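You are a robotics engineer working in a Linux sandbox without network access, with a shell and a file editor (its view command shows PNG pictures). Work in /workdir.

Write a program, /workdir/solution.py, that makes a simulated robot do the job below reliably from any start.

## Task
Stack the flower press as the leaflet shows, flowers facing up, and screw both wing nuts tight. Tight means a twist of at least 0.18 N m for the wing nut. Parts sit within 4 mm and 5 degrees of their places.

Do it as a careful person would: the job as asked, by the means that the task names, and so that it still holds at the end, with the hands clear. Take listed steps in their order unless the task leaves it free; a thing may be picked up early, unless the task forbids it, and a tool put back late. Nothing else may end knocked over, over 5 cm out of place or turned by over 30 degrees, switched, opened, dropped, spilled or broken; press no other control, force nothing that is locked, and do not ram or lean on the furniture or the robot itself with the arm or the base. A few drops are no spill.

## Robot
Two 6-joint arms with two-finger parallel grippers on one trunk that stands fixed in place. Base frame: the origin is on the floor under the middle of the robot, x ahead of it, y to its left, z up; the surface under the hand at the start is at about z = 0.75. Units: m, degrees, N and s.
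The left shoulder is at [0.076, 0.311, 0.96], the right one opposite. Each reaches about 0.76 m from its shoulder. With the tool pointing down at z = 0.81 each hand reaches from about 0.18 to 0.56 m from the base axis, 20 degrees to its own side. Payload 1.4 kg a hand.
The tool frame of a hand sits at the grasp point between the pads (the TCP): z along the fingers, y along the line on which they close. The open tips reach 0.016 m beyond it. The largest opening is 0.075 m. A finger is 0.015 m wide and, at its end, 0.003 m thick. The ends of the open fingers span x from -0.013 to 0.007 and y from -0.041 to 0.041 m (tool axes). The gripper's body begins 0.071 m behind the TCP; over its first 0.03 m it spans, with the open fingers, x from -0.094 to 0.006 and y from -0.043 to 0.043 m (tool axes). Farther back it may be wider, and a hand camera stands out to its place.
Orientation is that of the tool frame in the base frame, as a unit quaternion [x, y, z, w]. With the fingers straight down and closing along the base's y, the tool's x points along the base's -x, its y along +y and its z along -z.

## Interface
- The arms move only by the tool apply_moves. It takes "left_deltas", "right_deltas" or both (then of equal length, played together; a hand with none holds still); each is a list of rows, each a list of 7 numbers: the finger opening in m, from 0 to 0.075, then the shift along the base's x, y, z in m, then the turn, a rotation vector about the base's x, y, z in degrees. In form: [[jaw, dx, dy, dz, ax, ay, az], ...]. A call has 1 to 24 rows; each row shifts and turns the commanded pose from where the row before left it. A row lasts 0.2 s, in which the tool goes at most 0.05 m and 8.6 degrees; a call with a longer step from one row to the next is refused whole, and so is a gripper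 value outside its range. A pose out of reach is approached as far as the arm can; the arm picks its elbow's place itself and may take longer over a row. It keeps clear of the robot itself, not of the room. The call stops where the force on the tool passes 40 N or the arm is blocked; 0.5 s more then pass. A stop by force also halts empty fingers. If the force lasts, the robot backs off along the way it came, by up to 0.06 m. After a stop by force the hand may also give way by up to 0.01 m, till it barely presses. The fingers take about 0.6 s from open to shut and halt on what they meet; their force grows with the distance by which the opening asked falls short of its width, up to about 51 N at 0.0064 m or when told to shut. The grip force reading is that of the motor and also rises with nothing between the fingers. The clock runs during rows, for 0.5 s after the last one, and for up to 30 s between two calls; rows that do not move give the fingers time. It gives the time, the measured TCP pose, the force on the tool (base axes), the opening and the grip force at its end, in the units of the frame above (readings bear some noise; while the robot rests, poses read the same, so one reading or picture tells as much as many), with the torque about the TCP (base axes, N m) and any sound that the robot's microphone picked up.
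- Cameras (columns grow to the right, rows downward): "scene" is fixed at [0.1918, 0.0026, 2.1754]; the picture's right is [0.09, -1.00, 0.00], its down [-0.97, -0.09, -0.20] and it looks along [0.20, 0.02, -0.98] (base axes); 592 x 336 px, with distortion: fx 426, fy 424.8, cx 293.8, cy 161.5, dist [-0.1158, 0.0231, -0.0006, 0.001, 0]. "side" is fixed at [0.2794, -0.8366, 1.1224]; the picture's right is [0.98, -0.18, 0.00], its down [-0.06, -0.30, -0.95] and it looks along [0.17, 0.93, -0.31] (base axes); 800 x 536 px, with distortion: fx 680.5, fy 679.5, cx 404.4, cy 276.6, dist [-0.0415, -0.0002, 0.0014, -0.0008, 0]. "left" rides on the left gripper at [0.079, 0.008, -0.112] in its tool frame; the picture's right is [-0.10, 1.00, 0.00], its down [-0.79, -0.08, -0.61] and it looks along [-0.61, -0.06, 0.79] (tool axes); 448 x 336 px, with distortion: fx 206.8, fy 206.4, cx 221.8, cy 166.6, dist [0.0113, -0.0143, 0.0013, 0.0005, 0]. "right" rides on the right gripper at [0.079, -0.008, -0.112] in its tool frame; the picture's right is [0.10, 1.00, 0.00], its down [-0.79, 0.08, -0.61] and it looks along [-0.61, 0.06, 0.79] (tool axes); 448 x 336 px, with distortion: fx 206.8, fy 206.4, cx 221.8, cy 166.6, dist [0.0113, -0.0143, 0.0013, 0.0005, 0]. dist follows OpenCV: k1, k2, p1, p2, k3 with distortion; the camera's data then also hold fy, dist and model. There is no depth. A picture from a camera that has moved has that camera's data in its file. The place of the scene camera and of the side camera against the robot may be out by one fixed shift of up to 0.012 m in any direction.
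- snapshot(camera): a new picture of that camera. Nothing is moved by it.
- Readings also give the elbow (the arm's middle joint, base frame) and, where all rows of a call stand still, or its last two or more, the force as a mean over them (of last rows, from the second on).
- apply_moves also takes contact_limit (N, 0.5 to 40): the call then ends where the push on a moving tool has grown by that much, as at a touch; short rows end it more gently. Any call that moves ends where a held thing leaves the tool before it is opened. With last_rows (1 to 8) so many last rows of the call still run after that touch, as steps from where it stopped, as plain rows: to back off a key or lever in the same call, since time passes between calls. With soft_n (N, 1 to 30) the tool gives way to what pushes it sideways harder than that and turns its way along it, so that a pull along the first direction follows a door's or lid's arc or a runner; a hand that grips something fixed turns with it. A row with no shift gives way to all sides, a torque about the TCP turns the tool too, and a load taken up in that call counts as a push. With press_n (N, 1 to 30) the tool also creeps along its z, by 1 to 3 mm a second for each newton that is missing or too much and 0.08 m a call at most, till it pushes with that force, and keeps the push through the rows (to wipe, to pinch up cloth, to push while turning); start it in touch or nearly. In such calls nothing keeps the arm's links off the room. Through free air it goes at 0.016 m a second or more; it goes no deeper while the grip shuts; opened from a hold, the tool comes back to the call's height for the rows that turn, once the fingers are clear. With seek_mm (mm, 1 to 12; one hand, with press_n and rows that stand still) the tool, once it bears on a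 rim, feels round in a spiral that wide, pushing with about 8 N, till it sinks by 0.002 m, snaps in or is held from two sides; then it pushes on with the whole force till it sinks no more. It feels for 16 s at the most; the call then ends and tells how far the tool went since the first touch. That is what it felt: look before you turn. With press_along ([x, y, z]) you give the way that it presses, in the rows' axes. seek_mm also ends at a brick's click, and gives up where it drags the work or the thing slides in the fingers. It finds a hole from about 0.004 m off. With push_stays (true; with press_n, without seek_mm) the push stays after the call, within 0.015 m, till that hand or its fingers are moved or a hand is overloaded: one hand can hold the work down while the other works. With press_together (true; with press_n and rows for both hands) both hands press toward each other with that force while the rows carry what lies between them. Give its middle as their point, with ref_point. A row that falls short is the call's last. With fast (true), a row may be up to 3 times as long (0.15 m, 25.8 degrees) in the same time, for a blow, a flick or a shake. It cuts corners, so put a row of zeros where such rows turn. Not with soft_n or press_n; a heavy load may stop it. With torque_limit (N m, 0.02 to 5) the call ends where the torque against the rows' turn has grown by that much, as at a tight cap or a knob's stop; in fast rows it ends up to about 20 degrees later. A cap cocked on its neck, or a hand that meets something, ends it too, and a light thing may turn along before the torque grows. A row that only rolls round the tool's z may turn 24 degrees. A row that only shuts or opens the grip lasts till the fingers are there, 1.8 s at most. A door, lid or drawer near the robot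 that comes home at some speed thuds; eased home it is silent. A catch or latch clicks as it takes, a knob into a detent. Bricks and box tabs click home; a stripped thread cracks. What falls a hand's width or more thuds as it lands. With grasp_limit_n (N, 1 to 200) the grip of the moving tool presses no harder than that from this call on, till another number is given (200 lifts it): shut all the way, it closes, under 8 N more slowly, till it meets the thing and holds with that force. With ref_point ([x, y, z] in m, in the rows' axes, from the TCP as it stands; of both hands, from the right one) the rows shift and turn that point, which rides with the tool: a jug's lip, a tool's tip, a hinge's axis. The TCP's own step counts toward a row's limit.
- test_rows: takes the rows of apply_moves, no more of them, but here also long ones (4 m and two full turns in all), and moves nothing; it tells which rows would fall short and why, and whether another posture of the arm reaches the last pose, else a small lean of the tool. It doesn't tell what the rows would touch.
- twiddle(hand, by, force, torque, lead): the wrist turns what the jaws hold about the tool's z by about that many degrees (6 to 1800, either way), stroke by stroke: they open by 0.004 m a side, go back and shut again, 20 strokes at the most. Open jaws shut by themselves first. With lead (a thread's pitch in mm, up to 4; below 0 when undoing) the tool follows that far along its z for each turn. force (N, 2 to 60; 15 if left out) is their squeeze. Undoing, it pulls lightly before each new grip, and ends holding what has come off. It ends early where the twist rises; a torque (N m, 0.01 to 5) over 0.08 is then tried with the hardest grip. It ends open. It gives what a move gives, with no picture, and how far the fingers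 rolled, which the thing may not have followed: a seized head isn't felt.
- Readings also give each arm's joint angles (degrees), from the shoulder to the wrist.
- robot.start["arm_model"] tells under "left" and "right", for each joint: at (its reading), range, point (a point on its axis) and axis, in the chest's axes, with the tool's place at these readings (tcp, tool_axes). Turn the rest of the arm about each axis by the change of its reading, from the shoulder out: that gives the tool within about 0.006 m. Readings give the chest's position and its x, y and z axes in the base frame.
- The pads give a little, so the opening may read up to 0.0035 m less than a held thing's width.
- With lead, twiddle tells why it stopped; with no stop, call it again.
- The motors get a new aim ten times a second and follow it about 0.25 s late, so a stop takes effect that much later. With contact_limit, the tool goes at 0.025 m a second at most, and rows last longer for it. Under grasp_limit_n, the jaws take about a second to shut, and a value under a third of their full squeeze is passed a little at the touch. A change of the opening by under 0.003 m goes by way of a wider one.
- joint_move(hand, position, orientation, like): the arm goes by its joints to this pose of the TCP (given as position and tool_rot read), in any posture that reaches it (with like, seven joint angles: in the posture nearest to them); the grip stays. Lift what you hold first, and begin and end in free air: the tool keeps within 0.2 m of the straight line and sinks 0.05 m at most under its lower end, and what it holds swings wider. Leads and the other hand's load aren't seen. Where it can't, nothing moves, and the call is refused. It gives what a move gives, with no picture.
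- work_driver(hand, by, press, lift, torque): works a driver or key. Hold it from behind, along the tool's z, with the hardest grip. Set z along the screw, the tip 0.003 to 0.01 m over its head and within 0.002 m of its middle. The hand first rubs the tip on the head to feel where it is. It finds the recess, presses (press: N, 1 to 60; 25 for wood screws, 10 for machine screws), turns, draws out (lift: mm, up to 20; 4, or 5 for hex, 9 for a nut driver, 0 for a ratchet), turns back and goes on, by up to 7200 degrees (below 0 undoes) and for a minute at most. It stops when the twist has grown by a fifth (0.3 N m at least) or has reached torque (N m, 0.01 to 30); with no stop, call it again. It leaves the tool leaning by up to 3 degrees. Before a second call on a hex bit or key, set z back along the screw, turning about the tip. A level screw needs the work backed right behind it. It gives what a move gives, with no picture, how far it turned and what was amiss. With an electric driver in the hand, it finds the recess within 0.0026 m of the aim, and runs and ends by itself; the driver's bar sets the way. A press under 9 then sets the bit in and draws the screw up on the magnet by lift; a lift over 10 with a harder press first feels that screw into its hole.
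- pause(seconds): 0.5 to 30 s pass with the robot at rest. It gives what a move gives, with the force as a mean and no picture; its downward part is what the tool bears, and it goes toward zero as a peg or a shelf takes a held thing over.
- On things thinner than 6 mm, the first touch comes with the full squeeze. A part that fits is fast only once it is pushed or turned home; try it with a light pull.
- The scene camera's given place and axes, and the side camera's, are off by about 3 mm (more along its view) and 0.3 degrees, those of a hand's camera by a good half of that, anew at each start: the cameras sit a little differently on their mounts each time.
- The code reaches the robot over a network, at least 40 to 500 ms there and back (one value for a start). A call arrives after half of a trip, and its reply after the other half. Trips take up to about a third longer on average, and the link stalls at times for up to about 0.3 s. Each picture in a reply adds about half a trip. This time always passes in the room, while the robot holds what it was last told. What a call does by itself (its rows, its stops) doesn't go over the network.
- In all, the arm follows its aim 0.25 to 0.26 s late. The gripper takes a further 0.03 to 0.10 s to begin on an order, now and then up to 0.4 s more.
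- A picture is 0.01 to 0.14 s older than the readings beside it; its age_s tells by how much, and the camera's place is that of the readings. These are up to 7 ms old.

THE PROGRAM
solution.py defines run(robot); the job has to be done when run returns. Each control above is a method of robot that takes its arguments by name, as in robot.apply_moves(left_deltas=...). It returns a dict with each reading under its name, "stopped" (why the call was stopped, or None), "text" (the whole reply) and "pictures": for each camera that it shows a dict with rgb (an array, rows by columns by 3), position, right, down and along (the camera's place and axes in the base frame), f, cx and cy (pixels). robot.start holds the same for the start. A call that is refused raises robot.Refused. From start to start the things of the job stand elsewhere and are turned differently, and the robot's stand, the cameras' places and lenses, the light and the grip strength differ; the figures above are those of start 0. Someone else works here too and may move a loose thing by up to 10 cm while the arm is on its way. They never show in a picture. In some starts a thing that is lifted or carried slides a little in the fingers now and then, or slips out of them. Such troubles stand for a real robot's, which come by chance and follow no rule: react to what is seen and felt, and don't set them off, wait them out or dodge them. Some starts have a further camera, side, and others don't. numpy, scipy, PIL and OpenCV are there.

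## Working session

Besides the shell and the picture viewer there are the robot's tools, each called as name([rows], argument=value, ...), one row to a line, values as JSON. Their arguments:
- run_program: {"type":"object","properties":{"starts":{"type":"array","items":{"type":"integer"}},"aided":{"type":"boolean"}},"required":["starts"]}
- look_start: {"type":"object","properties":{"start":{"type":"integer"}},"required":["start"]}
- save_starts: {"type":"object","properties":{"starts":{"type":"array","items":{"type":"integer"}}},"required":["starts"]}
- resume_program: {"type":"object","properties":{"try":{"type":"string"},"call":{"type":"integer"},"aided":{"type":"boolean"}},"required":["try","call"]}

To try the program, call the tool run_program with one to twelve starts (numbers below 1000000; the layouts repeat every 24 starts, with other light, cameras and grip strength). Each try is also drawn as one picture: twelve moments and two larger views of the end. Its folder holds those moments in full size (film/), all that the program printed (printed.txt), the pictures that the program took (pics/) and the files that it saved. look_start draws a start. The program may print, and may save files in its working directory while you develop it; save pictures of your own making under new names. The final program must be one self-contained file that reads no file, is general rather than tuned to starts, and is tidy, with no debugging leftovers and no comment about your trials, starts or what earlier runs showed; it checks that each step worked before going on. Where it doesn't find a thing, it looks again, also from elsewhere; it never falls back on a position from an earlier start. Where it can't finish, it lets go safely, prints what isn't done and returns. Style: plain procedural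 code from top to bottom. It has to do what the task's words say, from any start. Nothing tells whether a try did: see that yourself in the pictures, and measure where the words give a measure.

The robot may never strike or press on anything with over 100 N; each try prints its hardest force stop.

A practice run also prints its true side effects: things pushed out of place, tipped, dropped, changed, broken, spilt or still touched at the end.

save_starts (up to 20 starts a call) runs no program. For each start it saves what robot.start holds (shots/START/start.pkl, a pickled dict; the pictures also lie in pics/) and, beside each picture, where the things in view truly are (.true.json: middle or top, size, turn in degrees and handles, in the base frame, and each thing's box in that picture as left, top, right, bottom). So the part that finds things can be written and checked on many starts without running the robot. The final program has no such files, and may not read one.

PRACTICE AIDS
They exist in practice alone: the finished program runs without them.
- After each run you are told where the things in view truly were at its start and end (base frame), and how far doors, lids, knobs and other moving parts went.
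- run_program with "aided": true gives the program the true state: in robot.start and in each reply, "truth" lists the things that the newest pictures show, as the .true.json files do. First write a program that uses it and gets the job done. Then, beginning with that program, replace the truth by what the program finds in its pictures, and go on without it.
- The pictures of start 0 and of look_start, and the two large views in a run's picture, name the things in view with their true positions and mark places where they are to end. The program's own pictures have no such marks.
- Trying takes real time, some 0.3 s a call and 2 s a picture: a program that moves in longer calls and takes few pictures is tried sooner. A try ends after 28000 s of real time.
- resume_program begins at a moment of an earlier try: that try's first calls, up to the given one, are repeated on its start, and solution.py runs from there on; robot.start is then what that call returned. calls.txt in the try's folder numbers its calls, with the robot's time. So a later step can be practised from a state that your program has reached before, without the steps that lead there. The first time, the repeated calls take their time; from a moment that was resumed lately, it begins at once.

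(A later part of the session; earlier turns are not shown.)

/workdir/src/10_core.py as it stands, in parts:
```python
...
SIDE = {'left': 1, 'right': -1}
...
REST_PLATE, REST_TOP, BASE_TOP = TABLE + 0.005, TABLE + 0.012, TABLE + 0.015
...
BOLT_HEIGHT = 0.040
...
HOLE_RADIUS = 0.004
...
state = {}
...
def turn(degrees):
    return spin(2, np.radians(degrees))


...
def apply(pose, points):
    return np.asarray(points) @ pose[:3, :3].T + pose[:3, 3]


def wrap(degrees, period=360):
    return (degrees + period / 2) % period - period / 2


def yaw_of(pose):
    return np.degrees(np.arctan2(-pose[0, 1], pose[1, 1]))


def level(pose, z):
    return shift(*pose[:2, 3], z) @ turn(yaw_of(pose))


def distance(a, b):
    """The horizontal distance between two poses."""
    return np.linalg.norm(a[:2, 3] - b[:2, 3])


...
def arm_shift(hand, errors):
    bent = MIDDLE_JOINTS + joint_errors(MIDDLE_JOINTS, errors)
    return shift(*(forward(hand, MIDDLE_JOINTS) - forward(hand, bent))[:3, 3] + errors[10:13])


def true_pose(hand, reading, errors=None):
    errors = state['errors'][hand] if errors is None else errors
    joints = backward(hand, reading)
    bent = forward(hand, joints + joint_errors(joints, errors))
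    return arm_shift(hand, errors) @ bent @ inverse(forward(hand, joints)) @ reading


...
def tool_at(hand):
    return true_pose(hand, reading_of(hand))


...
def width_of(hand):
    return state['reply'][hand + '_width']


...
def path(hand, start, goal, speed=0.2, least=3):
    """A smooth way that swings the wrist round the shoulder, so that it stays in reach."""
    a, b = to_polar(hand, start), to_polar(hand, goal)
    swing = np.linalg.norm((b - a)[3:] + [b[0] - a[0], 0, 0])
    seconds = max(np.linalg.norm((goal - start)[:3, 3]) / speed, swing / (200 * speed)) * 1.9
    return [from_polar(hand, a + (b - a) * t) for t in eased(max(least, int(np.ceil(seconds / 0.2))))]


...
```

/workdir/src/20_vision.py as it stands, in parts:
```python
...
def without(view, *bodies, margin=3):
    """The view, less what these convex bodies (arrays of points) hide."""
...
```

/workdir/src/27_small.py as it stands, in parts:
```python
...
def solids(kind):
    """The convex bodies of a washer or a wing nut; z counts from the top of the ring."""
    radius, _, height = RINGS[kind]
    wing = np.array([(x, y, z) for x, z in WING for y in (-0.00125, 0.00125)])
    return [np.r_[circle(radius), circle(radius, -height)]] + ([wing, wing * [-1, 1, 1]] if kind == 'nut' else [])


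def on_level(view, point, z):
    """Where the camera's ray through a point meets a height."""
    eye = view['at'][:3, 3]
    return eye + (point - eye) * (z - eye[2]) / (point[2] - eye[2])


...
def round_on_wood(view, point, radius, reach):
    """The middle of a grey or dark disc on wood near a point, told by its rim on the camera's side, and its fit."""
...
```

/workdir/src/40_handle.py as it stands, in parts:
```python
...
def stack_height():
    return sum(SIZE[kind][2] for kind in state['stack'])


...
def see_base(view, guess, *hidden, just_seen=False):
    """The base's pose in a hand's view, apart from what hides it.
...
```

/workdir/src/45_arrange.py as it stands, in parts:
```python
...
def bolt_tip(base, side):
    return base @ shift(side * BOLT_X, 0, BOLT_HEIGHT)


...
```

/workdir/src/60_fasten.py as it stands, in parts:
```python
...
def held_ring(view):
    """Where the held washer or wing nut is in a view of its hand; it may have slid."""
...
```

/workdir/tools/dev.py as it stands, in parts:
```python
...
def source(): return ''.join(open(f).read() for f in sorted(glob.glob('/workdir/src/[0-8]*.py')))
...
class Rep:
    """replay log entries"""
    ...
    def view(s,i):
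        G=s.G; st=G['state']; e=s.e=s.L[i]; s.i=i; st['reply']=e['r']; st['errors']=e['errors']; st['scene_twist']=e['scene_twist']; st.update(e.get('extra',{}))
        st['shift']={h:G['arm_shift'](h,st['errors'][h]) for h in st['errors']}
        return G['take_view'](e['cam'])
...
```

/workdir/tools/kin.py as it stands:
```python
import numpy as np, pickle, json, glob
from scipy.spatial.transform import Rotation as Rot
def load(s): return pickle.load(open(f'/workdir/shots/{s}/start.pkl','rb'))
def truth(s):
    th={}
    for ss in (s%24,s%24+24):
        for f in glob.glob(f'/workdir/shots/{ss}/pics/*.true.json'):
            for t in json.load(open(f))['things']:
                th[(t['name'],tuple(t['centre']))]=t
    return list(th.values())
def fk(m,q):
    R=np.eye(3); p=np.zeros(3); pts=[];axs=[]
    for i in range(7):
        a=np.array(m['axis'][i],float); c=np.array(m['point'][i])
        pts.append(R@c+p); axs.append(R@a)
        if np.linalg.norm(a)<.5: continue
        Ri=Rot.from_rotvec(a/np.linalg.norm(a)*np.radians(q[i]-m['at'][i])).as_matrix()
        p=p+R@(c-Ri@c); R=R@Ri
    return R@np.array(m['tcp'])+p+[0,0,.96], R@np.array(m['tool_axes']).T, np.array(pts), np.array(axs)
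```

View /workdir/view/a.png

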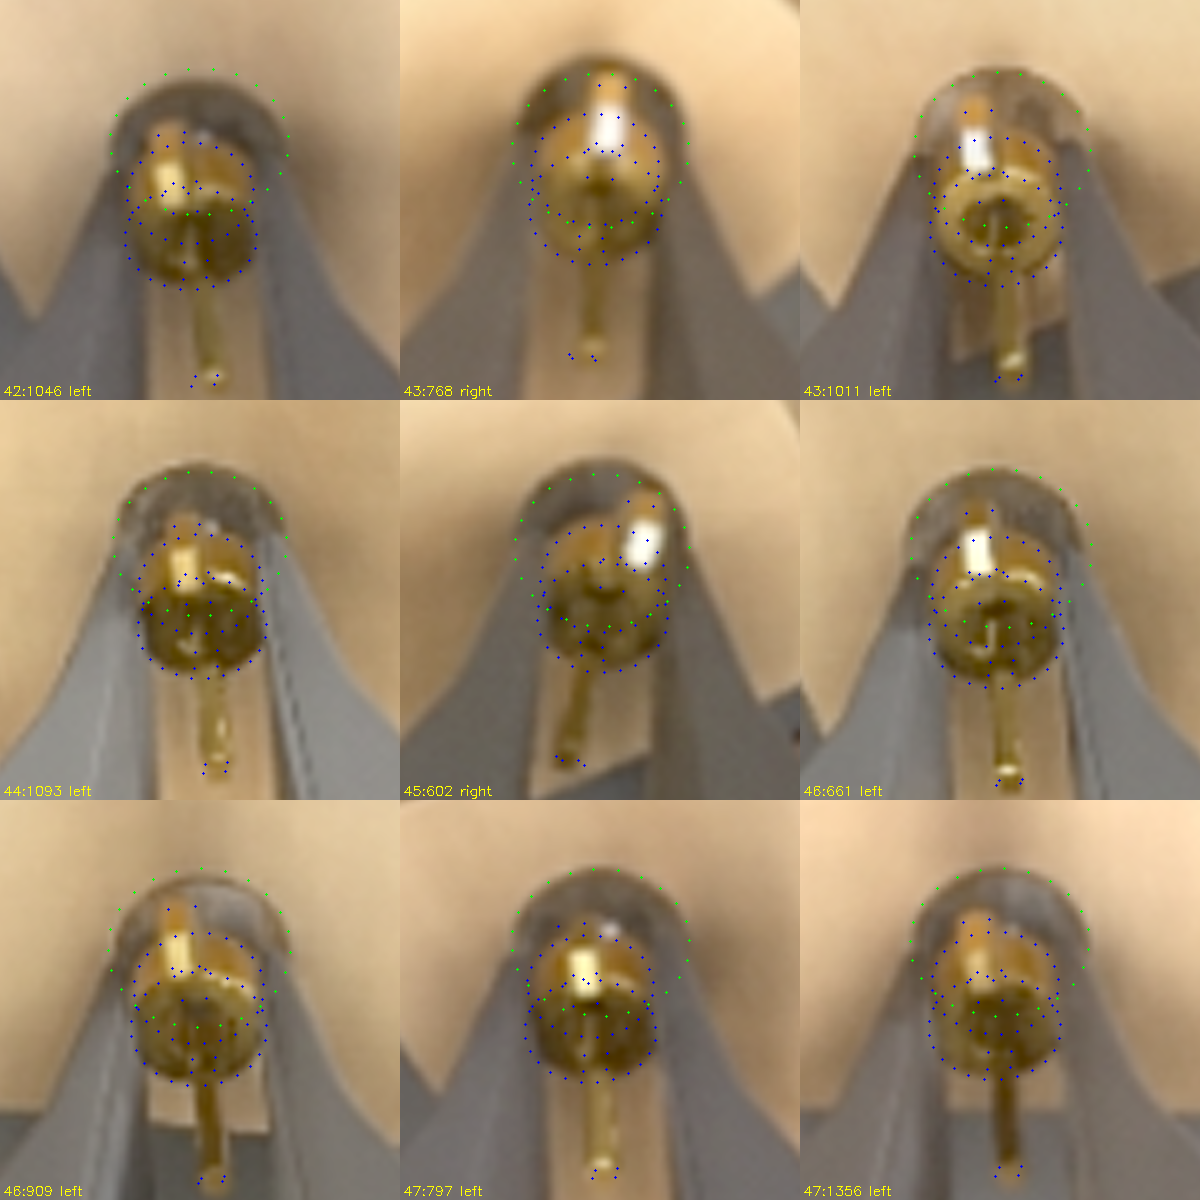

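```bash
cd /workdir; cat > tools/z3.py <<'E'
import sys,re; sys.path.insert(0,'/workdir/tools')
from dev import *
exec(source())
import os
K=os.environ.get('K','nut')
for s in sys.argv[1:]:
    R=Rep(globals(),'037_start'+s); rows=[]; last=0
    def flush():
        global rows
        if len(rows)>1:
            a=np.array(rows); med=np.median(a[2:],0)
            print(s,last,hand[0],'n',len(a),'first foot-edge',a[0,:3].round(2),a[1,:3].round(2),'| rest med',med[:3].round(2),'sd',a[2:,:2].std(0).round(1),'minfit %.2f'%a[2:,2].min(),'out',(np.abs(a[2:,:2]-med[:2]).max(1)>1).sum(),'| last ring-foot',a[-1,3:].round(1))
        rows=[]
    for i,e in enumerate(R.L):
        h=e['extra']['held']
        if e['tag']!='gap_now' or h['kind']!=K: continue
        if e['call']-last>14: flush()
        last=e['call']; v=R.view(i); hand=v['camera']; b=state['base']; side=min((1,-1),key=lambda s:distance(bolt_tip(b,s),v['tool']))
        ring=held_ring(v)
        tip=bolt_tip(see_base(v,level(b,BASE_TOP),just_seen=len(rows)>0),side); tip[:3,3]=on_level(v,tip[:3,3],BASE_TOP+BOLT_HEIGHT)
        vv=without(v,*(apply(ring,body) for body in solids(K)),margin=2)
        foot,fit=round_on_wood(vv,np.r_[tip[:2,3],BASE_TOP+stack_height()],.01 if K=='nut' else HOLE_RADIUS,.01)
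        H=turn(-yaw_of(v['tool']))[:3,:3]
        rows.append([*(H@(foot-tip[:3,3])*1000)[:2],fit,*(H@(ring[:3,3]-foot)*1000)[:2],1000*(ring[2,3]-tip[2,3])])
    flush()
E
python3 tools/z3.py 42 43 44 45 46 47 | cut -c1-200
```

```text
42 651 l n 23 first foot-edge [ 1.72 -0.43  0.6 ] [ 2.23 -0.57  0.63] | rest med [ 2.08 -0.63  0.46] sd [0.3 0.2] minfit 0.40 out 0 | last ring-foot [-0.9  1.3  7.8]
42 749 l n 23 first foot-edge [ 1.59 -0.22  0.61] [ 2.12 -0.62  0.63] | rest med [ 2.06 -0.56  0.43] sd [0.2 0.2] minfit 0.36 out 0 | last ring-foot [-2.9  0.6  7.5]
42 854 l n 23 first foot-edge [ 1.37 -0.34  0.55] [ 2.06 -0.51  0.61] | rest med [ 2.02 -0.62  0.39] sd [0.3 0.3] minfit 0.23 out 0 | last ring-foot [-4.1 -0.7  7.4]
42 955 l n 23 first foot-edge [ 1.72 -0.42  0.54] [ 1.82 -0.36  0.54] | rest med [ 2.06 -0.6   0.4 ] sd [0.3 0.3] minfit 0.27 out 1 | last ring-foot [-1.   2.1  7.2]
42 1046 l n 17 first foot-edge [ 1.82 -0.36  0.56] [ 1.93 -0.3   0.56] | rest med [ 2.23 -0.63  0.45] sd [0.3 0.3] minfit 0.41 out 0 | last ring-foot [ 0.2 -0.7  5.3]
42 1378 l n 23 first foot-edge [ 0.51 -0.03  0.62] [ 0.64 -0.01  0.63] | rest med [ 3.79 -0.55  0.52] sd [1.4 0.3] minfit 0.48 out 16 | last ring-foot [-1.8  1.4  7.9]
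43 768 r n 5 first foot-edge [ 0.43 -0.26  0.66] [-4.45  3.49  0.49] | rest med [-0.45 -0.11  0.62] sd [0.6 0.1] minfit 0.42 out 1 | last ring-foot [ 0.6 -0.3  5.6]
43 1011 l n 5 first foot-edge [ 1.25 -0.75  0.74] [ 0.74 -0.88  0.72] | rest med [ 0.9  -0.66  0.51] sd [0.4 0.5] minfit 0.30 out 0 | last ring-foot [ 1.4 -0.5  5.8]
44 1093 l n 4 first foot-edge [-4.66 -0.58  0.61] [ 4.49 -0.57  0.62] | rest med [ 0.6  -0.36  0.54] sd [0.2 0.1] minfit 0.46 out 0 | last ring-foot [1.  0.3 5.1]
44 1383 l n 4 first foot-edge [1.81 1.14 0.55] [1.91 0.64 0.54] | rest med [2.2  0.82 0.36] sd [0.1 0.1] minfit 0.21 out 0 | last ring-foot [-1.2 -3.2  3.1]
45 602 r n 5 first foot-edge [-1.76  0.75  0.62] [-1.72  1.47  0.74] | rest med [-0.94  0.42  0.55] sd [0.8 1. ] minfit 0.44 out 1 | last ring-foot [ 1.2 -0.   4.8]
46 661 l n 14 first foot-edge [ 0.56 -0.97  0.64] [ 0.9  -1.07  0.67] | rest med [ 0.94 -1.28  0.43] sd [0.2 0.2] minfit 0.35 out 0 | last ring-foot [1.4 0.4 4.8]
46 909 l n 4 first foot-edge [1.5 0.1 0.7] [ 1.17 -0.21  0.65] | rest med [1.69 0.12 0.47] sd [0.  0.3] minfit 0.31 out 0 | last ring-foot [ 0.3 -0.7  4.8]
47 730 l n 23 first foot-edge [ 1.48 -1.19  0.61] [ 1.48 -1.19  0.6 ] | rest med [ 1.7  -1.08  0.42] sd [0.2 0.5] minfit 0.34 out 2 | last ring-foot [-1.5 -2.2  7.7]
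47 797 l n 10 first foot-edge [ 1.18 -0.06  0.55] [ 1.57 -0.29  0.63] | rest med [ 1.41 -0.27  0.48] sd [0.2 0.2] minfit 0.44 out 0 | last ring-foot [ 0.3 -1.2  4.8]
47 1107 l n 13 first foot-edge [ 0.85 -0.78  0.63] [-0.06 -0.63  0.62] | rest med [ 4.49 -0.6   0.14] sd [1.8 1. ] minfit 0.11 out 8 | last ring-foot [ 0.8 -0.7  2.5]
47 1171 l n 10 first foot-edge [ 1.82 -0.56  0.64] [ 2.68 -0.35  0.68] | rest med [ 6.98 -0.72  0.18] sd [2.5 0.6] minfit 0.11 out 8 | last ring-foot [-1.1  0.4  5. ]
47 1356 l n 4 first foot-edge [-0.03  0.25  0.6 ] [-0.14  0.11  0.63] | rest med [0.73 0.21 0.58] sd [0.7 0.1] minfit 0.49 out 0 | last ring-foot [ 0.5 -1.   4.5]
```

```bash
cd /workdir; python3 tools/zoom.py 037_start47 3 60 1085 1087 1089 1093 1101 1107 1157 1163 1171; sed -n '/^\[1077/,/^\[1126/p' runs/037_start47/say.txt | cut -c1-170
```

```text
[1077 2271s]  ring-tip [-3.4, 0.0, 40.5] fit 0.92 held [-0.3, 0.0, 8.0] lag [-2.4, 0.4, 2.3]
[1083 2281s] touch left excess 0.5 lag [-1.9, 2.3, 6.2]
[1085 2283s]  ring-tip [-1.1, 3.2, 29.1] fit 0.92 held [-0.5, 0.0, 8.0] lag [-0.6, 1.3, 1.6]
[1087 2287s]  ring-tip [-1.0, 3.6, 14.0] fit 0.89 held [-1.3, 0.5, 8.0] lag [-1.1, 2.7, 1.3]
[1089 2291s]  ring-tip [-0.5, 0.7, 7.3] fit 0.95 held [-0.8, 0.5, 8.0] lag [-1.8, 2.2, 11.5]
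[1091 2296s]  ring-tip [1.9, 0.4, 7.6] fit 0.94 held [-0.5, 0.0, 8.0] lag [-0.5, 2.1, 11.6]
[1093 2300s]  ring-tip [-0.2, 2.6, 7.4] fit 0.94 held [-0.8, 0.5, 8.0] lag [-1.3, 2.8, 11.5]
[1095 2304s]  ring-tip [1.0, 2.9, 7.3] fit 0.92 held [-0.5, 0.0, 8.0] lag [-1.0, 2.7, 11.7]
[1097 2308s]  ring-tip [1.2, 3.7, 7.3] fit 0.93 held [-0.5, 0.0, 8.0] lag [-0.9, 2.8, 11.6]
[1099 2313s]  ring-tip [-0.0, 2.5, 7.4] fit 0.93 held [-0.5, 0.5, 8.0] lag [-1.4, 1.3, 11.6]
[1101 2317s]  ring-tip [-0.3, 5.1, 7.1] fit 0.91 held [-0.5, 0.5, 8.0] lag [-2.2, 2.3, 11.5]
[1103 2322s]  ring-tip [1.8, 4.7, 4.9] fit 0.94 held [-1.0, 0.2, 8.0] lag [-0.5, 1.3, 9.0]
[1105 2326s]  ring-tip [0.7, 4.3, 3.9] fit 0.93 held [-0.8, 0.5, 8.0] lag [-1.3, 1.4, 8.5]
[1107 2330s]  ring-tip [1.6, 3.6, 2.5] fit 0.94 held [-0.8, 0.2, 8.0] lag [-0.4, 0.3, 7.0]
[1109 2342s] stroke False z [816.0, 810.4, 807.4] yaw -89 M [0.05, -0.05, 0.06] F [3.8, 1.2, 4.2] w 0.0125 []
[1114 2354s]  nut on bolt 0.02 [-4.0, 4.0] -37
[1116 2361s]  nut on bolt 0.04 [-4.0, -4.0] 48
[1124 2376s] small left nut ('0.92', [472.1, 238.9, 803.0], 84, None)
[1126 2379s] small left nut ('0.91', [472.6, 239.9, 803.0], 84, None)
```

View /workdir/view/a.png

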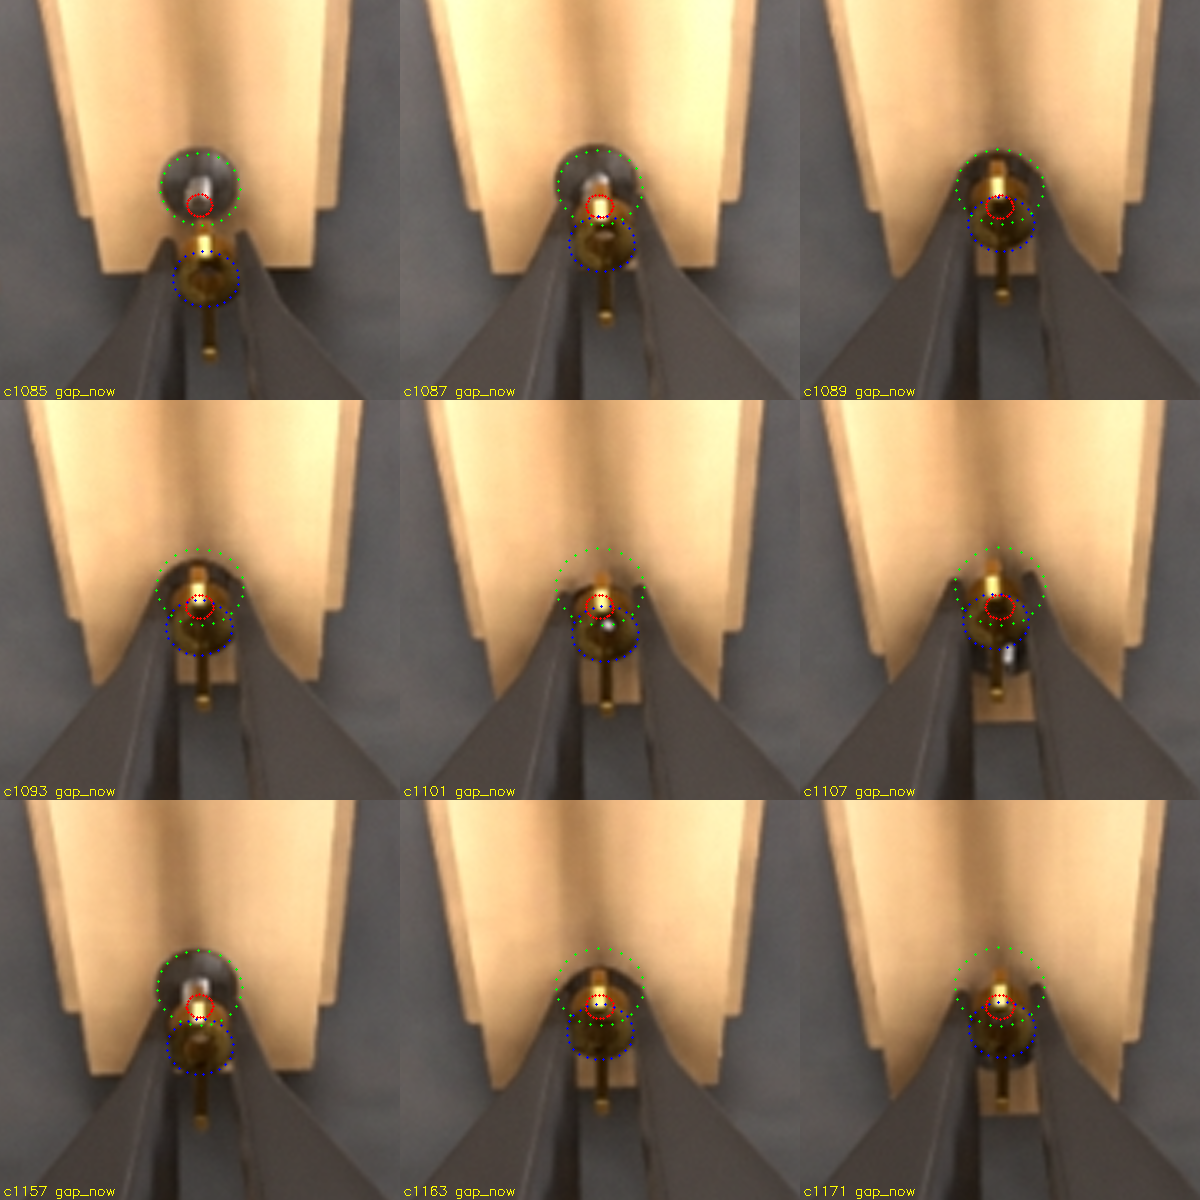

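```bash
cd /workdir; K=washer python3 tools/z3.py 42 43 44 45 46 47 | cut -c1-200; python3 tools/zoom.py 037_start44 3 40 643 645 647 661 685 990 1048 1050 1052
```

```text
42 517 l n 4 first foot-edge [-0.32 -0.19  0.53] [-0.22 -0.13  0.58] | rest med [-3.54  2.92  0.31] sd [3.  3.2] minfit 0.13 out 2 | last ring-foot [ 6.4 -6.1 -4.8]
42 578 l n 4 first foot-edge [0.3  0.44 0.55] [0.35 0.19 0.55] | rest med [-4.37  2.    0.16] sd [2.6 3. ] minfit 0.13 out 2 | last ring-foot [ 7.2 -4.9 -5. ]
43 687 r n 4 first foot-edge [-0.01 -0.37  0.5 ] [ 0.23 -0.76  0.45] | rest med [-3.57 -4.52  0.35] sd [4.1 4.3] minfit 0.13 out 2 | last ring-foot [ 7.7  9.4 -6.2]
43 727 l n 4 first foot-edge [0.32 0.53 0.57] [ 0.15 -0.24  0.55] | rest med [-3.6   4.47  0.22] sd [3.7 5.3] minfit 0.15 out 2 | last ring-foot [ 7.4 -9.3 -4.9]
44 608 l n 4 first foot-edge [0.28 0.03 0.58] [ 0.03 -0.28  0.55] | rest med [-3.07 -2.75  0.37] sd [3.4 2.5] minfit 0.13 out 2 | last ring-foot [ 6.7  4.7 -3.5]
44 685 l n 23 first foot-edge [ 1.32 -3.4   0.53] [-1.26 -0.27  0.55] | rest med [ 0.74 -4.41  0.2 ] sd [0.9 2.7] minfit 0.10 out 12 | last ring-foot [-0.6  5.9  1.2]
44 782 l n 23 first foot-edge [ 1.43 -3.44  0.55] [-1.42  0.04  0.52] | rest med [-0.36 -4.24  0.12] sd [0.8 1. ] minfit 0.10 out 10 | last ring-foot [0.7 4.2 1. ]
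44 882 l n 23 first foot-edge [ 1.75 -3.67  0.56] [-1.42  0.04  0.49] | rest med [-0.01 -3.98  0.14] sd [0.6 3.4] minfit 0.10 out 9 | last ring-foot [1.3 4.3 0.9]
44 990 l n 23 first foot-edge [-8.02  9.75  0.46] [-1.44  0.43  0.52] | rest med [-0.32 -4.38  0.11] sd [2.7 4.9] minfit 0.10 out 10 | last ring-foot [1.1 4.6 0.2]
44 1052 l n 4 first foot-edge [-5.58  8.39  0.55] [-0.45  0.22  0.53] | rest med [-1.79 -2.88  0.37] sd [3.1 0.4] minfit 0.13 out 2 | last ring-foot [ 5.3  4.3 -3.5]
45 522 r n 4 first foot-edge [-0.28  0.05  0.56] [-0.74  0.31  0.52] | rest med [-3.88  2.39  0.34] sd [3.5 2.5] minfit 0.13 out 2 | last ring-foot [ 7.7 -5.2 -6.2]
45 561 l n 4 first foot-edge [0.29 0.27 0.56] [-0.12  1.18  0.5 ] | rest med [-3.86  4.16  0.21] sd [3.  2.8] minfit 0.17 out 2 | last ring-foot [ 6.8 -5.8 -4.8]
46 560 l n 4 first foot-edge [-0.22 -0.13  0.57] [-0.45  0.03  0.63] | rest med [-2.98  3.04  0.34] sd [2.4 3. ] minfit 0.11 out 2 | last ring-foot [ 5.1 -6.4 -5. ]
46 604 l n 4 first foot-edge [2.16 1.7  0.48] [0.35 0.18 0.38] | rest med [-4.    5.28  0.15] sd [1.4 1. ] minfit 0.12 out 2 | last ring-foot [ 6.3 -5.6 -4.4]
47 621 l n 4 first foot-edge [-0.56 -0.02  0.49] [-0.39 -0.07  0.55] | rest med [-3.92  0.19  0.18] sd [2.4 1.4] minfit 0.14 out 2 | last ring-foot [ 6.3 -2.  -3.4]
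47 658 l n 4 first foot-edge [0.29 0.79 0.61] [0.05 0.64 0.64] | rest med [-4.05  4.57  0.15] sd [2.7 3.7] minfit 0.14 out 2 | last ring-foot [ 6.3 -8.2 -5.4]
```

View /workdir/view/a.png

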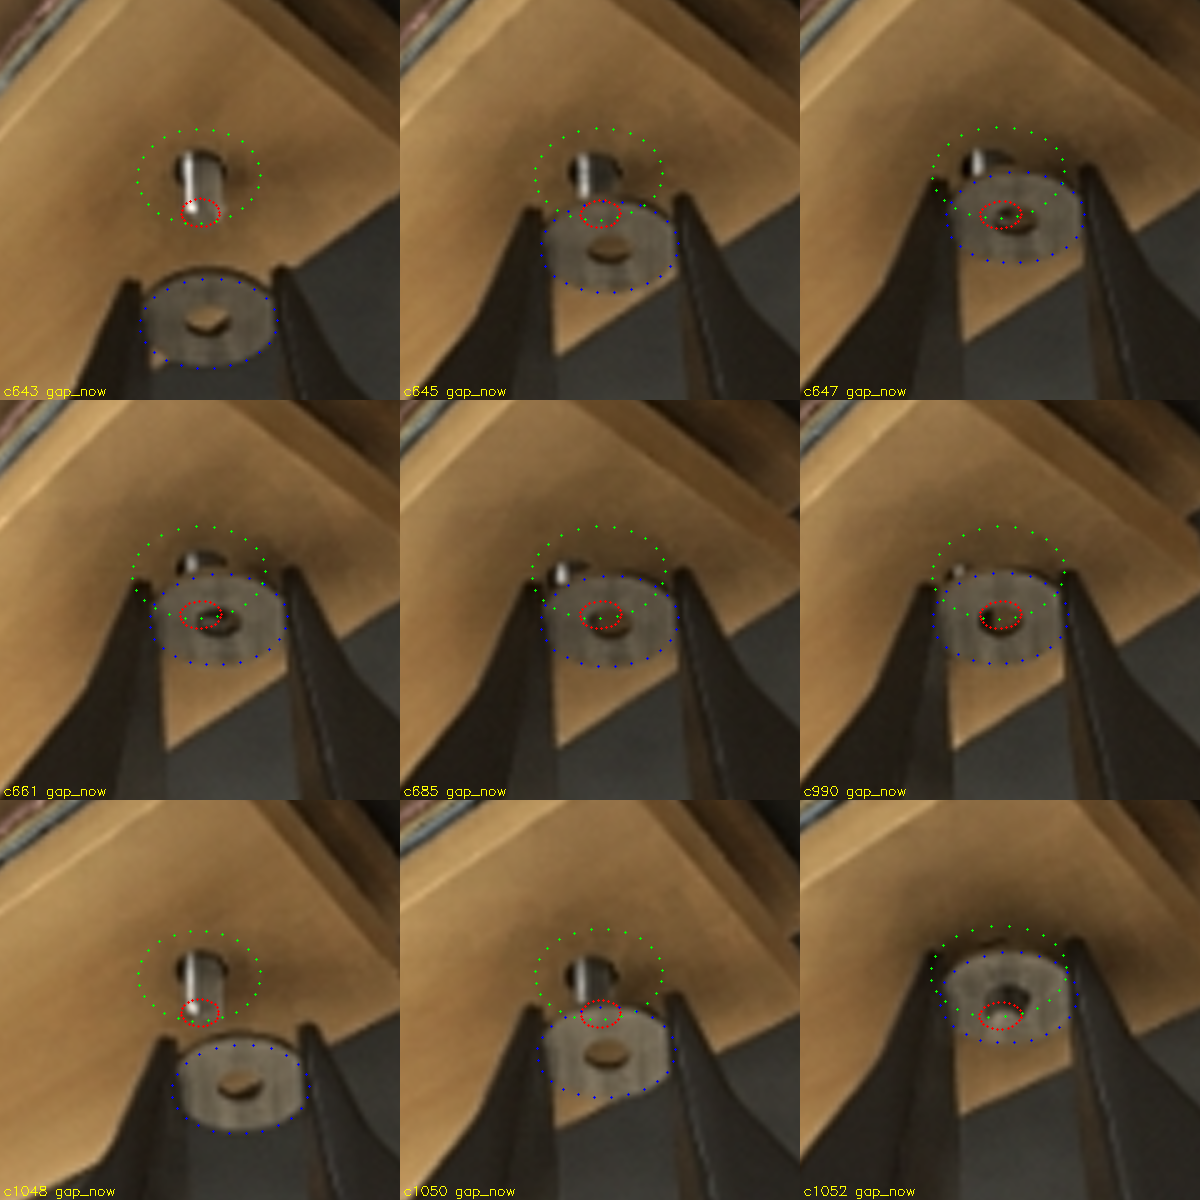

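```bash
cd /workdir; cat > tools/z4.py <<'E'
import sys,re; sys.path.insert(0,'/workdir/tools')
from dev import *
exec(source())
for s in sys.argv[1:]:
    R=Rep(globals(),'037_start'+s); rows=[]; last=0
    def flush():
        global rows
        if len(rows)>2:
            a=np.array(rows); H=turn(-hd)[:2,:2]; d=(a[:,:2]-a[2,:2])@H.T*1000
            print(s,last,hand[0],' '.join('(%.1f,%.1f)'%tuple(x) for x in d[:2]),'| touching mean',d[3:].mean(0).round(1),'sd',d[3:].std(0).round(1))
        rows=[]
    for i,e in enumerate(R.L):
        h=e['extra']['held']
        if e['tag']!='gap_now' or h['kind']!='nut': continue
        if e['call']-last>14: flush()
        last=e['call']; v=R.view(i); hand=v['camera']; b=state['base']; side=min((1,-1),key=lambda s:distance(bolt_tip(b,s),v['tool'])); hd=yaw_of(v['tool'])
        ring=held_ring(v); tip=bolt_tip(b,side)
        vv=without(v,*(apply(ring,body) for body in solids('nut')),margin=2)
        foot,fit=round_on_wood(vv,np.r_[tip[:2,3],BASE_TOP+stack_height()+.001],.01,.01)
        if fit>.3: rows.append([*foot[:2],fit])
    flush()
E
python3 tools/z4.py 42 43 44 45 46 47 | cut -c1-200;  sed -n '/^\[565/,$p' runs/037_start45/say.txt | grep -v ring-tip | cut -c1-130 | awk 'NR>8' | tail -32
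```

```text
42 651 l (2.3,0.5) (0.8,0.2) | touching mean [-0.4 -0.5] sd [0.4 0.3]
42 749 l (-0.1,0.4) (-0.0,0.4) | touching mean [-0.3 -0.5] sd [0.3 0.3]
42 854 l (0.1,-0.1) (0.3,0.2) | touching mean [ 0.1 -0.8] sd [0.3 0.4]
42 955 l (-0.3,0.3) (-0.3,0.6) | touching mean [-0.7 -0.6] sd [0.4 0.3]
42 1046 l (-0.5,0.4) (-0.6,0.5) | touching mean [-1.2  0.6] sd [0.5 1.8]
42 1378 l (0.8,0.1) (0.1,0.7) | touching mean [-0.7 -0.4] sd [0.3 0.2]
43 768 r (2.8,-11.6) (-0.2,0.4) | touching mean [-1.  -0.5] sd [0.3 0.2]
43 1011 l (2.3,0.5) (0.2,0.5) | touching mean [-0.7  0.4] sd [0. 0.]
44 1093 l (-0.1,-0.1) (2.5,0.3) | touching mean [-0.3  0.2] sd [0. 0.]
44 1383 l (2.8,-0.1) (1.4,0.9) | touching mean [nan nan] sd [nan nan]
45 602 r (0.3,-0.9) (-0.2,-0.4) | touching mean [-1.2  0.4] sd [0.2 0.5]
46 661 l (0.1,-0.3) (1.0,-0.0) | touching mean [-0.5 -0.2] sd [0.3 0.2]
46 909 l (2.7,-0.1) (0.9,0.3) | touching mean [-1.4  0.2] sd [0. 0.]
47 730 l (-0.4,0.2) (0.3,0.2) | touching mean [-0.6  0.4] sd [0.6 1.7]
47 797 l (2.0,0.2) (0.3,0.0) | touching mean [-0.2 -0.2] sd [0.1 0.3]
47 1107 l (1.7,0.1) (0.3,0.4) | touching mean [nan nan] sd [nan nan]
47 1171 l (2.4,0.0) (2.1,0.3) | touching mean [nan nan] sd [nan nan]
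47 1356 l (1.9,-0.2) (1.4,-0.0) | touching mean [-0.5  0.6] sd [0. 0.]
[661 1173s]  nut on bolt 0.86 [0.0, 0.8] 8
[669 1192s] stroke False z [819.2, 815.1, 806.9] yaw -89 M [-0.03, -0.06, 0.15] F [3.1, 1.1, 12.3] w 0.0128 []
[674 1203s]  nut on bolt 0.90 [-0.5, 0.5] 2
[682 1222s] stroke False z [817.3, 813.3, 806.4] yaw -90 M [-0.03, 0.14, 0.1] F [2.1, 1.4, 10.5] w 0.0127 []
[687 1233s]  nut on bolt 0.91 [-1.0, 0.0] -4
[694 1251s] stroke False z [817.8, 813.6, 805.9] yaw -89 M [0.12, -0.18, 0.05] F [2.0, 1.6, 11.9] w 0.0126 []
[699 1262s]  nut on bolt 0.85 [0.0, 0.5] 7
[707 1281s] stroke False z [815.8, 811.4, 805.4] yaw -89 M [-0.09, 0.12, 0.05] F [2.5, 1.5, 11.1] w 0.0127 []
[712 1292s]  nut on bolt 0.86 [-0.7, 0.5] 1
[720 1311s] stroke False z [815.7, 811.5, 805.0] yaw -89 M [0.09, -0.17, 0.05] F [1.0, 1.0, 11.3] w 0.0127 []
[725 1322s]  nut on bolt 0.82 [0.0, 0.5] 7
[732 1341s] stroke False z [817.1, 812.8, 805.0] yaw -89 M [-0.12, 0.14, 0.06] F [0.3, 1.7, 10.5] w 0.0129 []
[737 1352s]  nut on bolt 0.83 [0.2, 0.8] 13
[745 1371s] stroke False z [817.7, 813.7, 805.0] yaw -89 M [-0.23, 0.26, 0.09] F [3.7, 3.0, 11.3] w 0.0125 []
[750 1382s]  nut on bolt 0.82 [0.0, 0.5] -5
[761 1397s] STOP stopped in row 3 (right hand): the torque grew by the amount asked; the commanded pose is now the measured one
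[761 1398s] stroke True z [816.0, 816.6, 805.0] yaw 81 M [-0.08, 0.24, -0.09] F [6.0, 4.5, 2.0] w 0.0128 []
[811 1458s] tight False [-0.03, 0.11, 0.18, 0.16, 0.24, 0.25, 0.27, 0.28, 0.29, 0.35, 0.29, 0.3, 0.2, 0.2, 0.14, 0.08, 0.2, 0.41, 
[816 1469s] TROUBLE the base is not where it was seen
[829 1498s]  nut on bolt 0.81 [0.3, -1.0] 18
[836 1508s] touch right excess -0.1 lag [-6.1, -1.5, 7.1]
[844 1518s] STOP stopped in row 2 (right hand): the torque grew by the amount asked; the commanded pose is now the measured one
[844 1519s] stroke True z [817.5, 817.7, 805.0] yaw 85 M [0.04, -0.03, -0.04] F [1.6, 2.7, 2.0] w 0.0124 []
[850 1528s] tight True [-0.05, 0.12, 0.1, 0.14, 0.25, 0.71] F [-2.1, -0.7, 22.2] []
[854 1532s]  nut on bolt 0.83 [0.5, -0.8] 21
[856 1535s] checkpoint 14
[856 1535s] TROUBLE the bolt is out of reach
[865 1550s] TROUBLE the bolt is out of reach
[872 1557s] TROUBLE the bolt is out of reach
[879 1563s] TROUBLE the bolt is out of reach
[886 1570s] TROUBLE the bolt is out of reach
[886 1570s] GAVE UP/workdir/tools/z4.py:10: RuntimeWarning: Mean of empty slice.
  print(s,last,hand[0],' '.join('(%.1f,%.1f)'%tuple(x) for x in d[:2]),'| touching mean',d[3:].mean(0).round(1),'sd',d[3:].std(0).round(1))
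numpy/_core/_methods.py:136: RuntimeWarning: invalid value encountered in divide
  ret = um.true_divide(
numpy/_core/_methods.py:222: RuntimeWarning: Degrees of freedom <= 0 for slice
  ret = _var(a, axis=axis, dtype=dtype, out=out, ddof=ddof,
numpy/_core/_methods.py:180: RuntimeWarning: invalid value encountered in divide
  arrmean = um.true_divide(arrmean, div, out=arrmean,
numpy/_core/_methods.py:211: RuntimeWarning: invalid value encountered in divide
  ret = um.true_divide(
```

```bash
cd /workdir; grep -h "tight " runs/037_start4[2-7]/say.txt | sed 's/0\././g; s/, / /g' | cut -c1-330; python3 - <<'E'
import sys; sys.path.insert(0,'/workdir/tools')
from dev import *
exec(source())
for s in range(42,48):
    L=pickle.load(open(f'runs/037_start{s}/log.pkl','rb'))['log']; out=[];last=None
    for e in L:
        b=e['extra'].get('base')
        if b is None or not e['extra']['stack']: continue
        y=wrap(yaw_of(b),180)
        if last is None or abs(wrap(y-last,180))>3: out.append((e['call'],round(y),(b[:2,3]*1000).round().astype(int).tolist())); last=y
    print(s,out)
E
```

```text
[1256 2471s] tight False [.01 .17 .17 .18 .16 .11 .18 .18 .19 .16 .12 .11 .08 .09 .1 .31 .2 .21 .2 .24 .27 .26 .25 .26 .31 .32 .31 .19 .09 .13 .1 .12 .05 .13 .13 .1 .06 .09 .12 .13 .1 .16 .16 .17 .12 .14 .26 .19 .14 .12] F [2.1 -.8 23.8] []
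[1277 2508s] tight True [-.02 .16 .11 .02 .03 .21 .55 .51] F [-1.2 .5 22.3] []
[928 1800s] tight False [.01 .12 .15 .14 .15 .16 .16 .17 .18 .18 .24 .21 .17 .19 .21 .16 .21 .18 .17 .19 .21 .17 .19 .22 .18 .15 .15 .15 .03 .12 .13 .16 .13] F [.2 .7 24.6] []
[949 1846s] tight False [.02 .43 .38 .41 .36 .28 .17 .06 .21] F [.3 1.0 23.5] []
[968 1882s] tight True [-.02 .05 .21 .16 .17 .26 .55] F [-.8 1.0 22.7] []
[1188 2399s] tight True [-.05 .13 .12 .12 .06 .1 .11 .18 .17 .25 .22 .26 .29 .31 .31 .35 .44 .42 .49 .5] F [1.0 .2 24.6] []
[1222 2465s] tight True [-.04 .24 .23 .18 .14 .03 .03 .26 .69] F [-1.6 -1.4 22.6] []
[1255 2529s] tight True [-.04 .14 .18 .21 .08 .06 .1 .34 .54 .58] F [-1.8 .9 24.1] []
[1257 2289s] tight False [-.04 .06 .09 .05 .09 .09 .09 .05 .07 .12] F [.5 -.1 24.1] []
[1318 2370s] tight False [-.05 .02 .07 -.01 .09 .03 .1 .11 .14 .12 .07 .07 .13 .13 .08 .11 .15 .14 .16 .19 .19 .21 .23 .15 .2 .21 .2 .23 .24 .2 .25 .25 .23 .25 .25 .28 .29 .39 .33 .29 .45 .28 .25 .23 .25 .27 .26 .26] F [-.1 -1.4 23.4] []
[1338 2403s] tight True [-.13 .11 .03 .09 .36 .63] F [-1.4 .2 22.9] []
[811 1458s] tight False [-.03 .11 .18 .16 .24 .25 .27 .28 .29 .35 .29 .3 .2 .2 .14 .08 .2 .41 .44 .23 .17 .22 .21 .12 .08 .1 .1 .08 .09 .1 .13 .14 .15 .14 .17 .17 .23 .2 .19 .24 .18 .23 .18 .25 .22 .25 .2 .26 .21 .22] F [3.9 -1.1 24.5] []
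[850 1528s] tight True [-.05 .12 .1 .14 .25 .71] F [-2.1 -.7 22.2] []
[842 1696s] tight True [-.06 .12 .1 .05 .09 .11 .18 .19 .21 .24 .27 .27 .31 .35 .38 .41 .43 .48 .52] F [.8 .6 24.4] []
[1089 2216s] tight True [.02 .1 .14 .18 .2 .26 .22 .13 .17 .07 .14 .2 .21 .23 .16 .2 .19 .25 .27 .31 .34 .33 .52 .57] F [4.1 -1.1 24.6] []
[1121 2268s] tight True [.0 .21 .16 .12 .09 .07 .23 .41 .52] F [.0 .0 24.1] []
[1155 2322s] tight True [.01 .21 .32 .19 .12 .1 .09 .3 .54 .61] F [1.1 -1.1 24.4] []
[995 2096s] tight False [.03 .14 .13 .09 .09 .03 .13 .14 .2 .25 .26 .25 .29 .35 .35 .25 .24 .25 .3 .2 .12 .08 .05 .08 .09 .09 .12 .06 .1 .15 .14 .18 .14 .12 .12 .13 .23 .15 .16 .11 .16 .19 .17 .21 .17 .23 .24 .16] F [1.5 .3 23.6] []
[1016 2135s] tight True [.01 .21 .19 .15 .1 .07 .19 .49 .7] F [-1.9 -1.3 23.8] []
[1544 3333s] tight True [.06 .21 .22 .27 .29 .27 .33 .26 .42 .24 .23 .18 .1 .04 .16 .33 .34 .33 .3 .34 .36 .53 .75] F [-1.8 .2 23.6] []
[1577 3390s] tight True [.02 .25 .36 .16 .11 .09 .02 .3 .52 .75] F [-1.8 -.8 24.0] []
[1609 3446s] tight True [.03 .22 .25 .21 .08 .04 .07 .18 .38 .57] F [-2.4 -.2 24.4] []
42 [(139, 72, [498, 134]), (1261, 69, [486, 135])]
43 [(160, -90, [457, 22]), (293, 87, [454, 23])]
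44 [(168, 58, [522, 106])]
45 [(148, 72, [468, 30]), (750, 75, [479, 44]), (829, 48, [516, 7]), (865, 54, [514, 9])]
46 [(168, 72, [480, 154]), (1098, 69, [471, 158])]
47 [(163, 80, [483, 165]), (939, 77, [476, 170]), (1024, 81, [470, 169]), (1180, 75, [484, 169]), (1403, 78, [477, 174])]
```

```bash
cd /workdir; cat > tools/tq2.py <<'E'
import sys; sys.path.insert(0,'/workdir/tools')
from dev import *
exec(source())
for a in sys.argv[1:]:
    run,lo,hi=a.split(':'); R=Rep(globals(),run); C=pickle.load(open(f'runs/{run}/log.pkl','rb'))['calls']; print('==',a); p0=None
    for c in C:
        if int(lo)<=c['call']<=int(hi) and c['call']%int(__import__('os').environ.get('EV',2))==0:
            h='left' if 'left_deltas' in c['k'] else 'right'; state['reply']=c['r']; state['errors']=c['errors']; state['shift']={k:arm_shift(k,state['errors'][k]) for k in SIDE}
            t=tool_at(h); aim=true_pose(h,c['cmd'][h]); p0=t if p0 is None else p0
            print(c['call'],'yaw %.0f lag %.1f'%(wrap(yaw_of(t)-yaw_of(p0)),wrap(yaw_of(t)-yaw_of(aim))),'d',((t-p0)[:3,3]*1000).round(1),'w %.1f'%(1000*width_of(h)),'M',c['r'][h+'_moment'],'F',c['r'][h+'_wrist_force'])
E
python3 tools/tq2.py 037_start45:762:811 037_start47:948:995
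```

```text
== 037_start45:762:811
762 yaw 0 lag 1.5 d [0. 0. 0.] w 12.8 M [-0.09, 0.02, -0.03] F [1.3, 1.2, 23.7]
764 yaw -6 lag 3.6 d [1.4 0.2 0.2] w 12.8 M [-0.13, 0.09, 0.18] F [1.0, 1.1, 22.3]
766 yaw -13 lag 4.1 d [2.1 0.7 0.9] w 12.8 M [-0.21, 0.19, 0.24] F [-0.3, 0.5, 23.1]
768 yaw -20 lag 4.8 d [2.6 0.7 0.4] w 12.8 M [-0.28, 0.2, 0.27] F [0.2, 0.5, 22.7]
770 yaw -28 lag 4.9 d [3.6 1.2 0.8] w 12.8 M [-0.22, 0.12, 0.29] F [0.3, 0.3, 23.1]
772 yaw -36 lag 5.2 d [4.  1.5 0.8] w 12.9 M [-0.25, 0.19, 0.29] F [0.1, 0.9, 22.6]
774 yaw -44 lag 4.3 d [4.  1.2 0.6] w 12.9 M [-0.19, 0.22, 0.2] F [0.1, 0.6, 22.4]
776 yaw -53 lag 3.0 d [ 2.8  0.2 -0.4] w 12.4 M [-0.18, 0.22, 0.14] F [1.2, 1.6, 22.8]
778 yaw -60 lag 3.4 d [ 3.7  0.3 -0.1] w 12.2 M [-0.07, -0.04, 0.2] F [-1.0, -0.1, 23.2]
780 yaw -67 lag 4.7 d [ 3.7 -0.  -0.3] w 12.2 M [-0.28, 0.08, 0.44] F [1.1, 0.6, 23.0]
782 yaw -76 lag 2.7 d [ 2.9 -0.4 -0.7] w 12.2 M [-0.37, -0.08, 0.17] F [-0.1, 1.3, 17.7]
784 yaw -84 lag 2.6 d [ 2.9 -0.8 -0.8] w 12.2 M [-0.28, -0.04, 0.21] F [-0.3, 2.4, 25.6]
786 yaw -93 lag 1.1 d [ 1.5 -1.7 -1.7] w 12.2 M [-0.44, 0.13, 0.08] F [1.6, 2.9, 23.1]
788 yaw -101 lag 0.8 d [ 1.5 -2.1 -1.9] w 12.2 M [-0.28, -0.14, 0.1] F [1.3, 3.9, 22.7]
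790 yaw -109 lag 0.6 d [ 0.9 -2.6 -2.1] w 12.2 M [-0.42, 0.13, 0.09] F [2.7, 4.2, 23.3]
792 yaw -117 lag 0.4 d [ 0.2 -3.1 -2.2] w 12.2 M [-0.51, 0.27, 0.13] F [2.0, 4.0, 23.1]
794 yaw -125 lag 0.3 d [-0.8 -3.3 -2.5] w 12.2 M [-0.61, 0.38, 0.15] F [3.0, 4.4, 23.5]
796 yaw -132 lag 0.9 d [-1.3 -5.  -2.8] w 12.2 M [-0.51, 0.36, 0.17] F [3.1, 3.6, 22.6]
798 yaw -140 lag 0.9 d [-1.4 -9.  -2.8] w 12.3 M [-0.5, 0.21, 0.23] F [3.7, 2.1, 24.0]
800 yaw -148 lag 0.7 d [ -2.3 -11.9  -2.7] w 12.3 M [-0.46, 0.47, 0.19] F [2.8, 1.4, 24.5]
802 yaw -156 lag 0.6 d [ -3.7 -14.2  -3. ] w 12.2 M [-0.26, 0.42, 0.18] F [3.2, 1.3, 24.4]
804 yaw -164 lag 1.0 d [ -5.  -15.6  -3. ] w 12.3 M [-0.35, 0.6, 0.18] F [3.3, 0.0, 24.5]
806 yaw -173 lag 0.5 d [ -6.2 -18.4  -3.1] w 12.3 M [-0.32, 0.72, 0.22] F [4.1, 0.6, 23.6]
808 yaw 179 lag 1.0 d [ -6.9 -19.4  -3.2] w 12.3 M [-0.3, 0.73, 0.2] F [4.0, 0.4, 23.6]
810 yaw 171 lag 0.8 d [ -8.1 -21.6  -3.2] w 12.3 M [-0.2, 0.72, 0.21] F [4.7, -0.4, 24.8]
== 037_start47:948:995
948 yaw 0 lag 0.0 d [0. 0. 0.] w 12.7 M [-0.02, -0.16, 0.03] F [-0.7, 0.3, 25.1]
950 yaw -6 lag 1.9 d [-0.7  0.2 -0.4] w 12.7 M [0.01, -0.02, 0.13] F [0.3, -0.3, 24.1]
952 yaw -14 lag 1.3 d [-0.1 -0.1 -0.5] w 12.3 M [-0.01, -0.1, 0.09] F [-1.6, 1.0, 23.7]
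954 yaw -22 lag 2.0 d [-0.3  0.1 -1. ] w 11.8 M [0.01, -0.05, 0.13] F [-1.5, 0.2, 23.3]
956 yaw -29 lag 2.7 d [-0.4  0.3 -1. ] w 11.8 M [0.0, -0.12, 0.2] F [-1.6, 0.1, 23.8]
958 yaw -36 lag 3.1 d [-0.7  0.6 -1. ] w 11.8 M [-0.07, -0.21, 0.26] F [-1.1, -0.1, 24.2]
960 yaw -44 lag 3.2 d [-0.5  0.9 -1.1] w 11.8 M [-0.1, -0.25, 0.29] F [-1.7, 0.2, 24.1]
962 yaw -52 lag 3.5 d [-0.5  1.3 -1.1] w 11.8 M [-0.12, -0.19, 0.35] F [-0.1, 0.3, 23.2]
964 yaw -60 lag 2.5 d [-0.5  1.6 -1.4] w 11.8 M [-0.28, -0.33, 0.24] F [-1.6, 0.2, 19.9]
966 yaw -68 lag 2.9 d [-0.3  1.8 -1.5] w 11.8 M [-0.3, -0.23, 0.3] F [-1.2, 1.2, 18.7]
968 yaw -77 lag 1.7 d [-0.   1.9 -1.7] w 11.8 M [-0.25, -0.32, 0.12] F [-2.2, 1.6, 24.2]
970 yaw -85 lag 1.5 d [ 0.2  1.9 -1.7] w 11.9 M [-0.32, -0.26, 0.05] F [-1.9, 1.0, 22.9]
972 yaw -93 lag 1.6 d [ 0.1  2.2 -1.9] w 12.0 M [-0.19, 0.04, 0.09] F [0.7, 1.0, 24.6]
974 yaw -101 lag 1.7 d [ 0.5  2.1 -2. ] w 12.0 M [-0.14, -0.01, 0.12] F [-0.1, 0.0, 23.8]
976 yaw -108 lag 1.9 d [ 0.6  2.3 -2.1] w 12.0 M [-0.22, -0.13, 0.1] F [0.9, 1.0, 25.0]
978 yaw -116 lag 2.1 d [ 0.9  2.2 -2.4] w 12.0 M [-0.19, 0.04, 0.14] F [-1.4, 1.2, 23.9]
980 yaw -124 lag 2.1 d [ 0.4  2.5 -2.6] w 12.0 M [-0.03, 0.29, 0.14] F [2.0, -0.4, 23.5]
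982 yaw -131 lag 2.4 d [ 1.3  2.4 -2.3] w 12.0 M [-0.33, 0.03, 0.12] F [0.3, 1.7, 24.2]
984 yaw -139 lag 2.4 d [ 1.1  2.5 -2.8] w 12.0 M [-0.2, 0.21, 0.23] F [-0.1, -0.9, 23.4]
986 yaw -147 lag 2.3 d [ 1.9  2.2 -2.3] w 12.2 M [-0.18, 0.28, 0.16] F [-0.2, 2.0, 22.8]
988 yaw -155 lag 2.5 d [ 1.9  2.4 -2.4] w 12.2 M [-0.03, 0.38, 0.16] F [-0.6, 0.2, 23.7]
990 yaw -163 lag 2.8 d [ 0.7  3.  -3.8] w 12.2 M [0.01, 0.31, 0.17] F [1.0, -0.8, 23.4]
992 yaw -171 lag 2.5 d [ 0.7  3.1 -4.2] w 12.2 M [0.08, 0.43, 0.17] F [2.4, 0.6, 23.4]
994 yaw -179 lag 2.7 d [ 0.8  2.9 -4. ] w 12.2 M [0.01, 0.38, 0.24] F [0.5, 0.4, 23.3]
```

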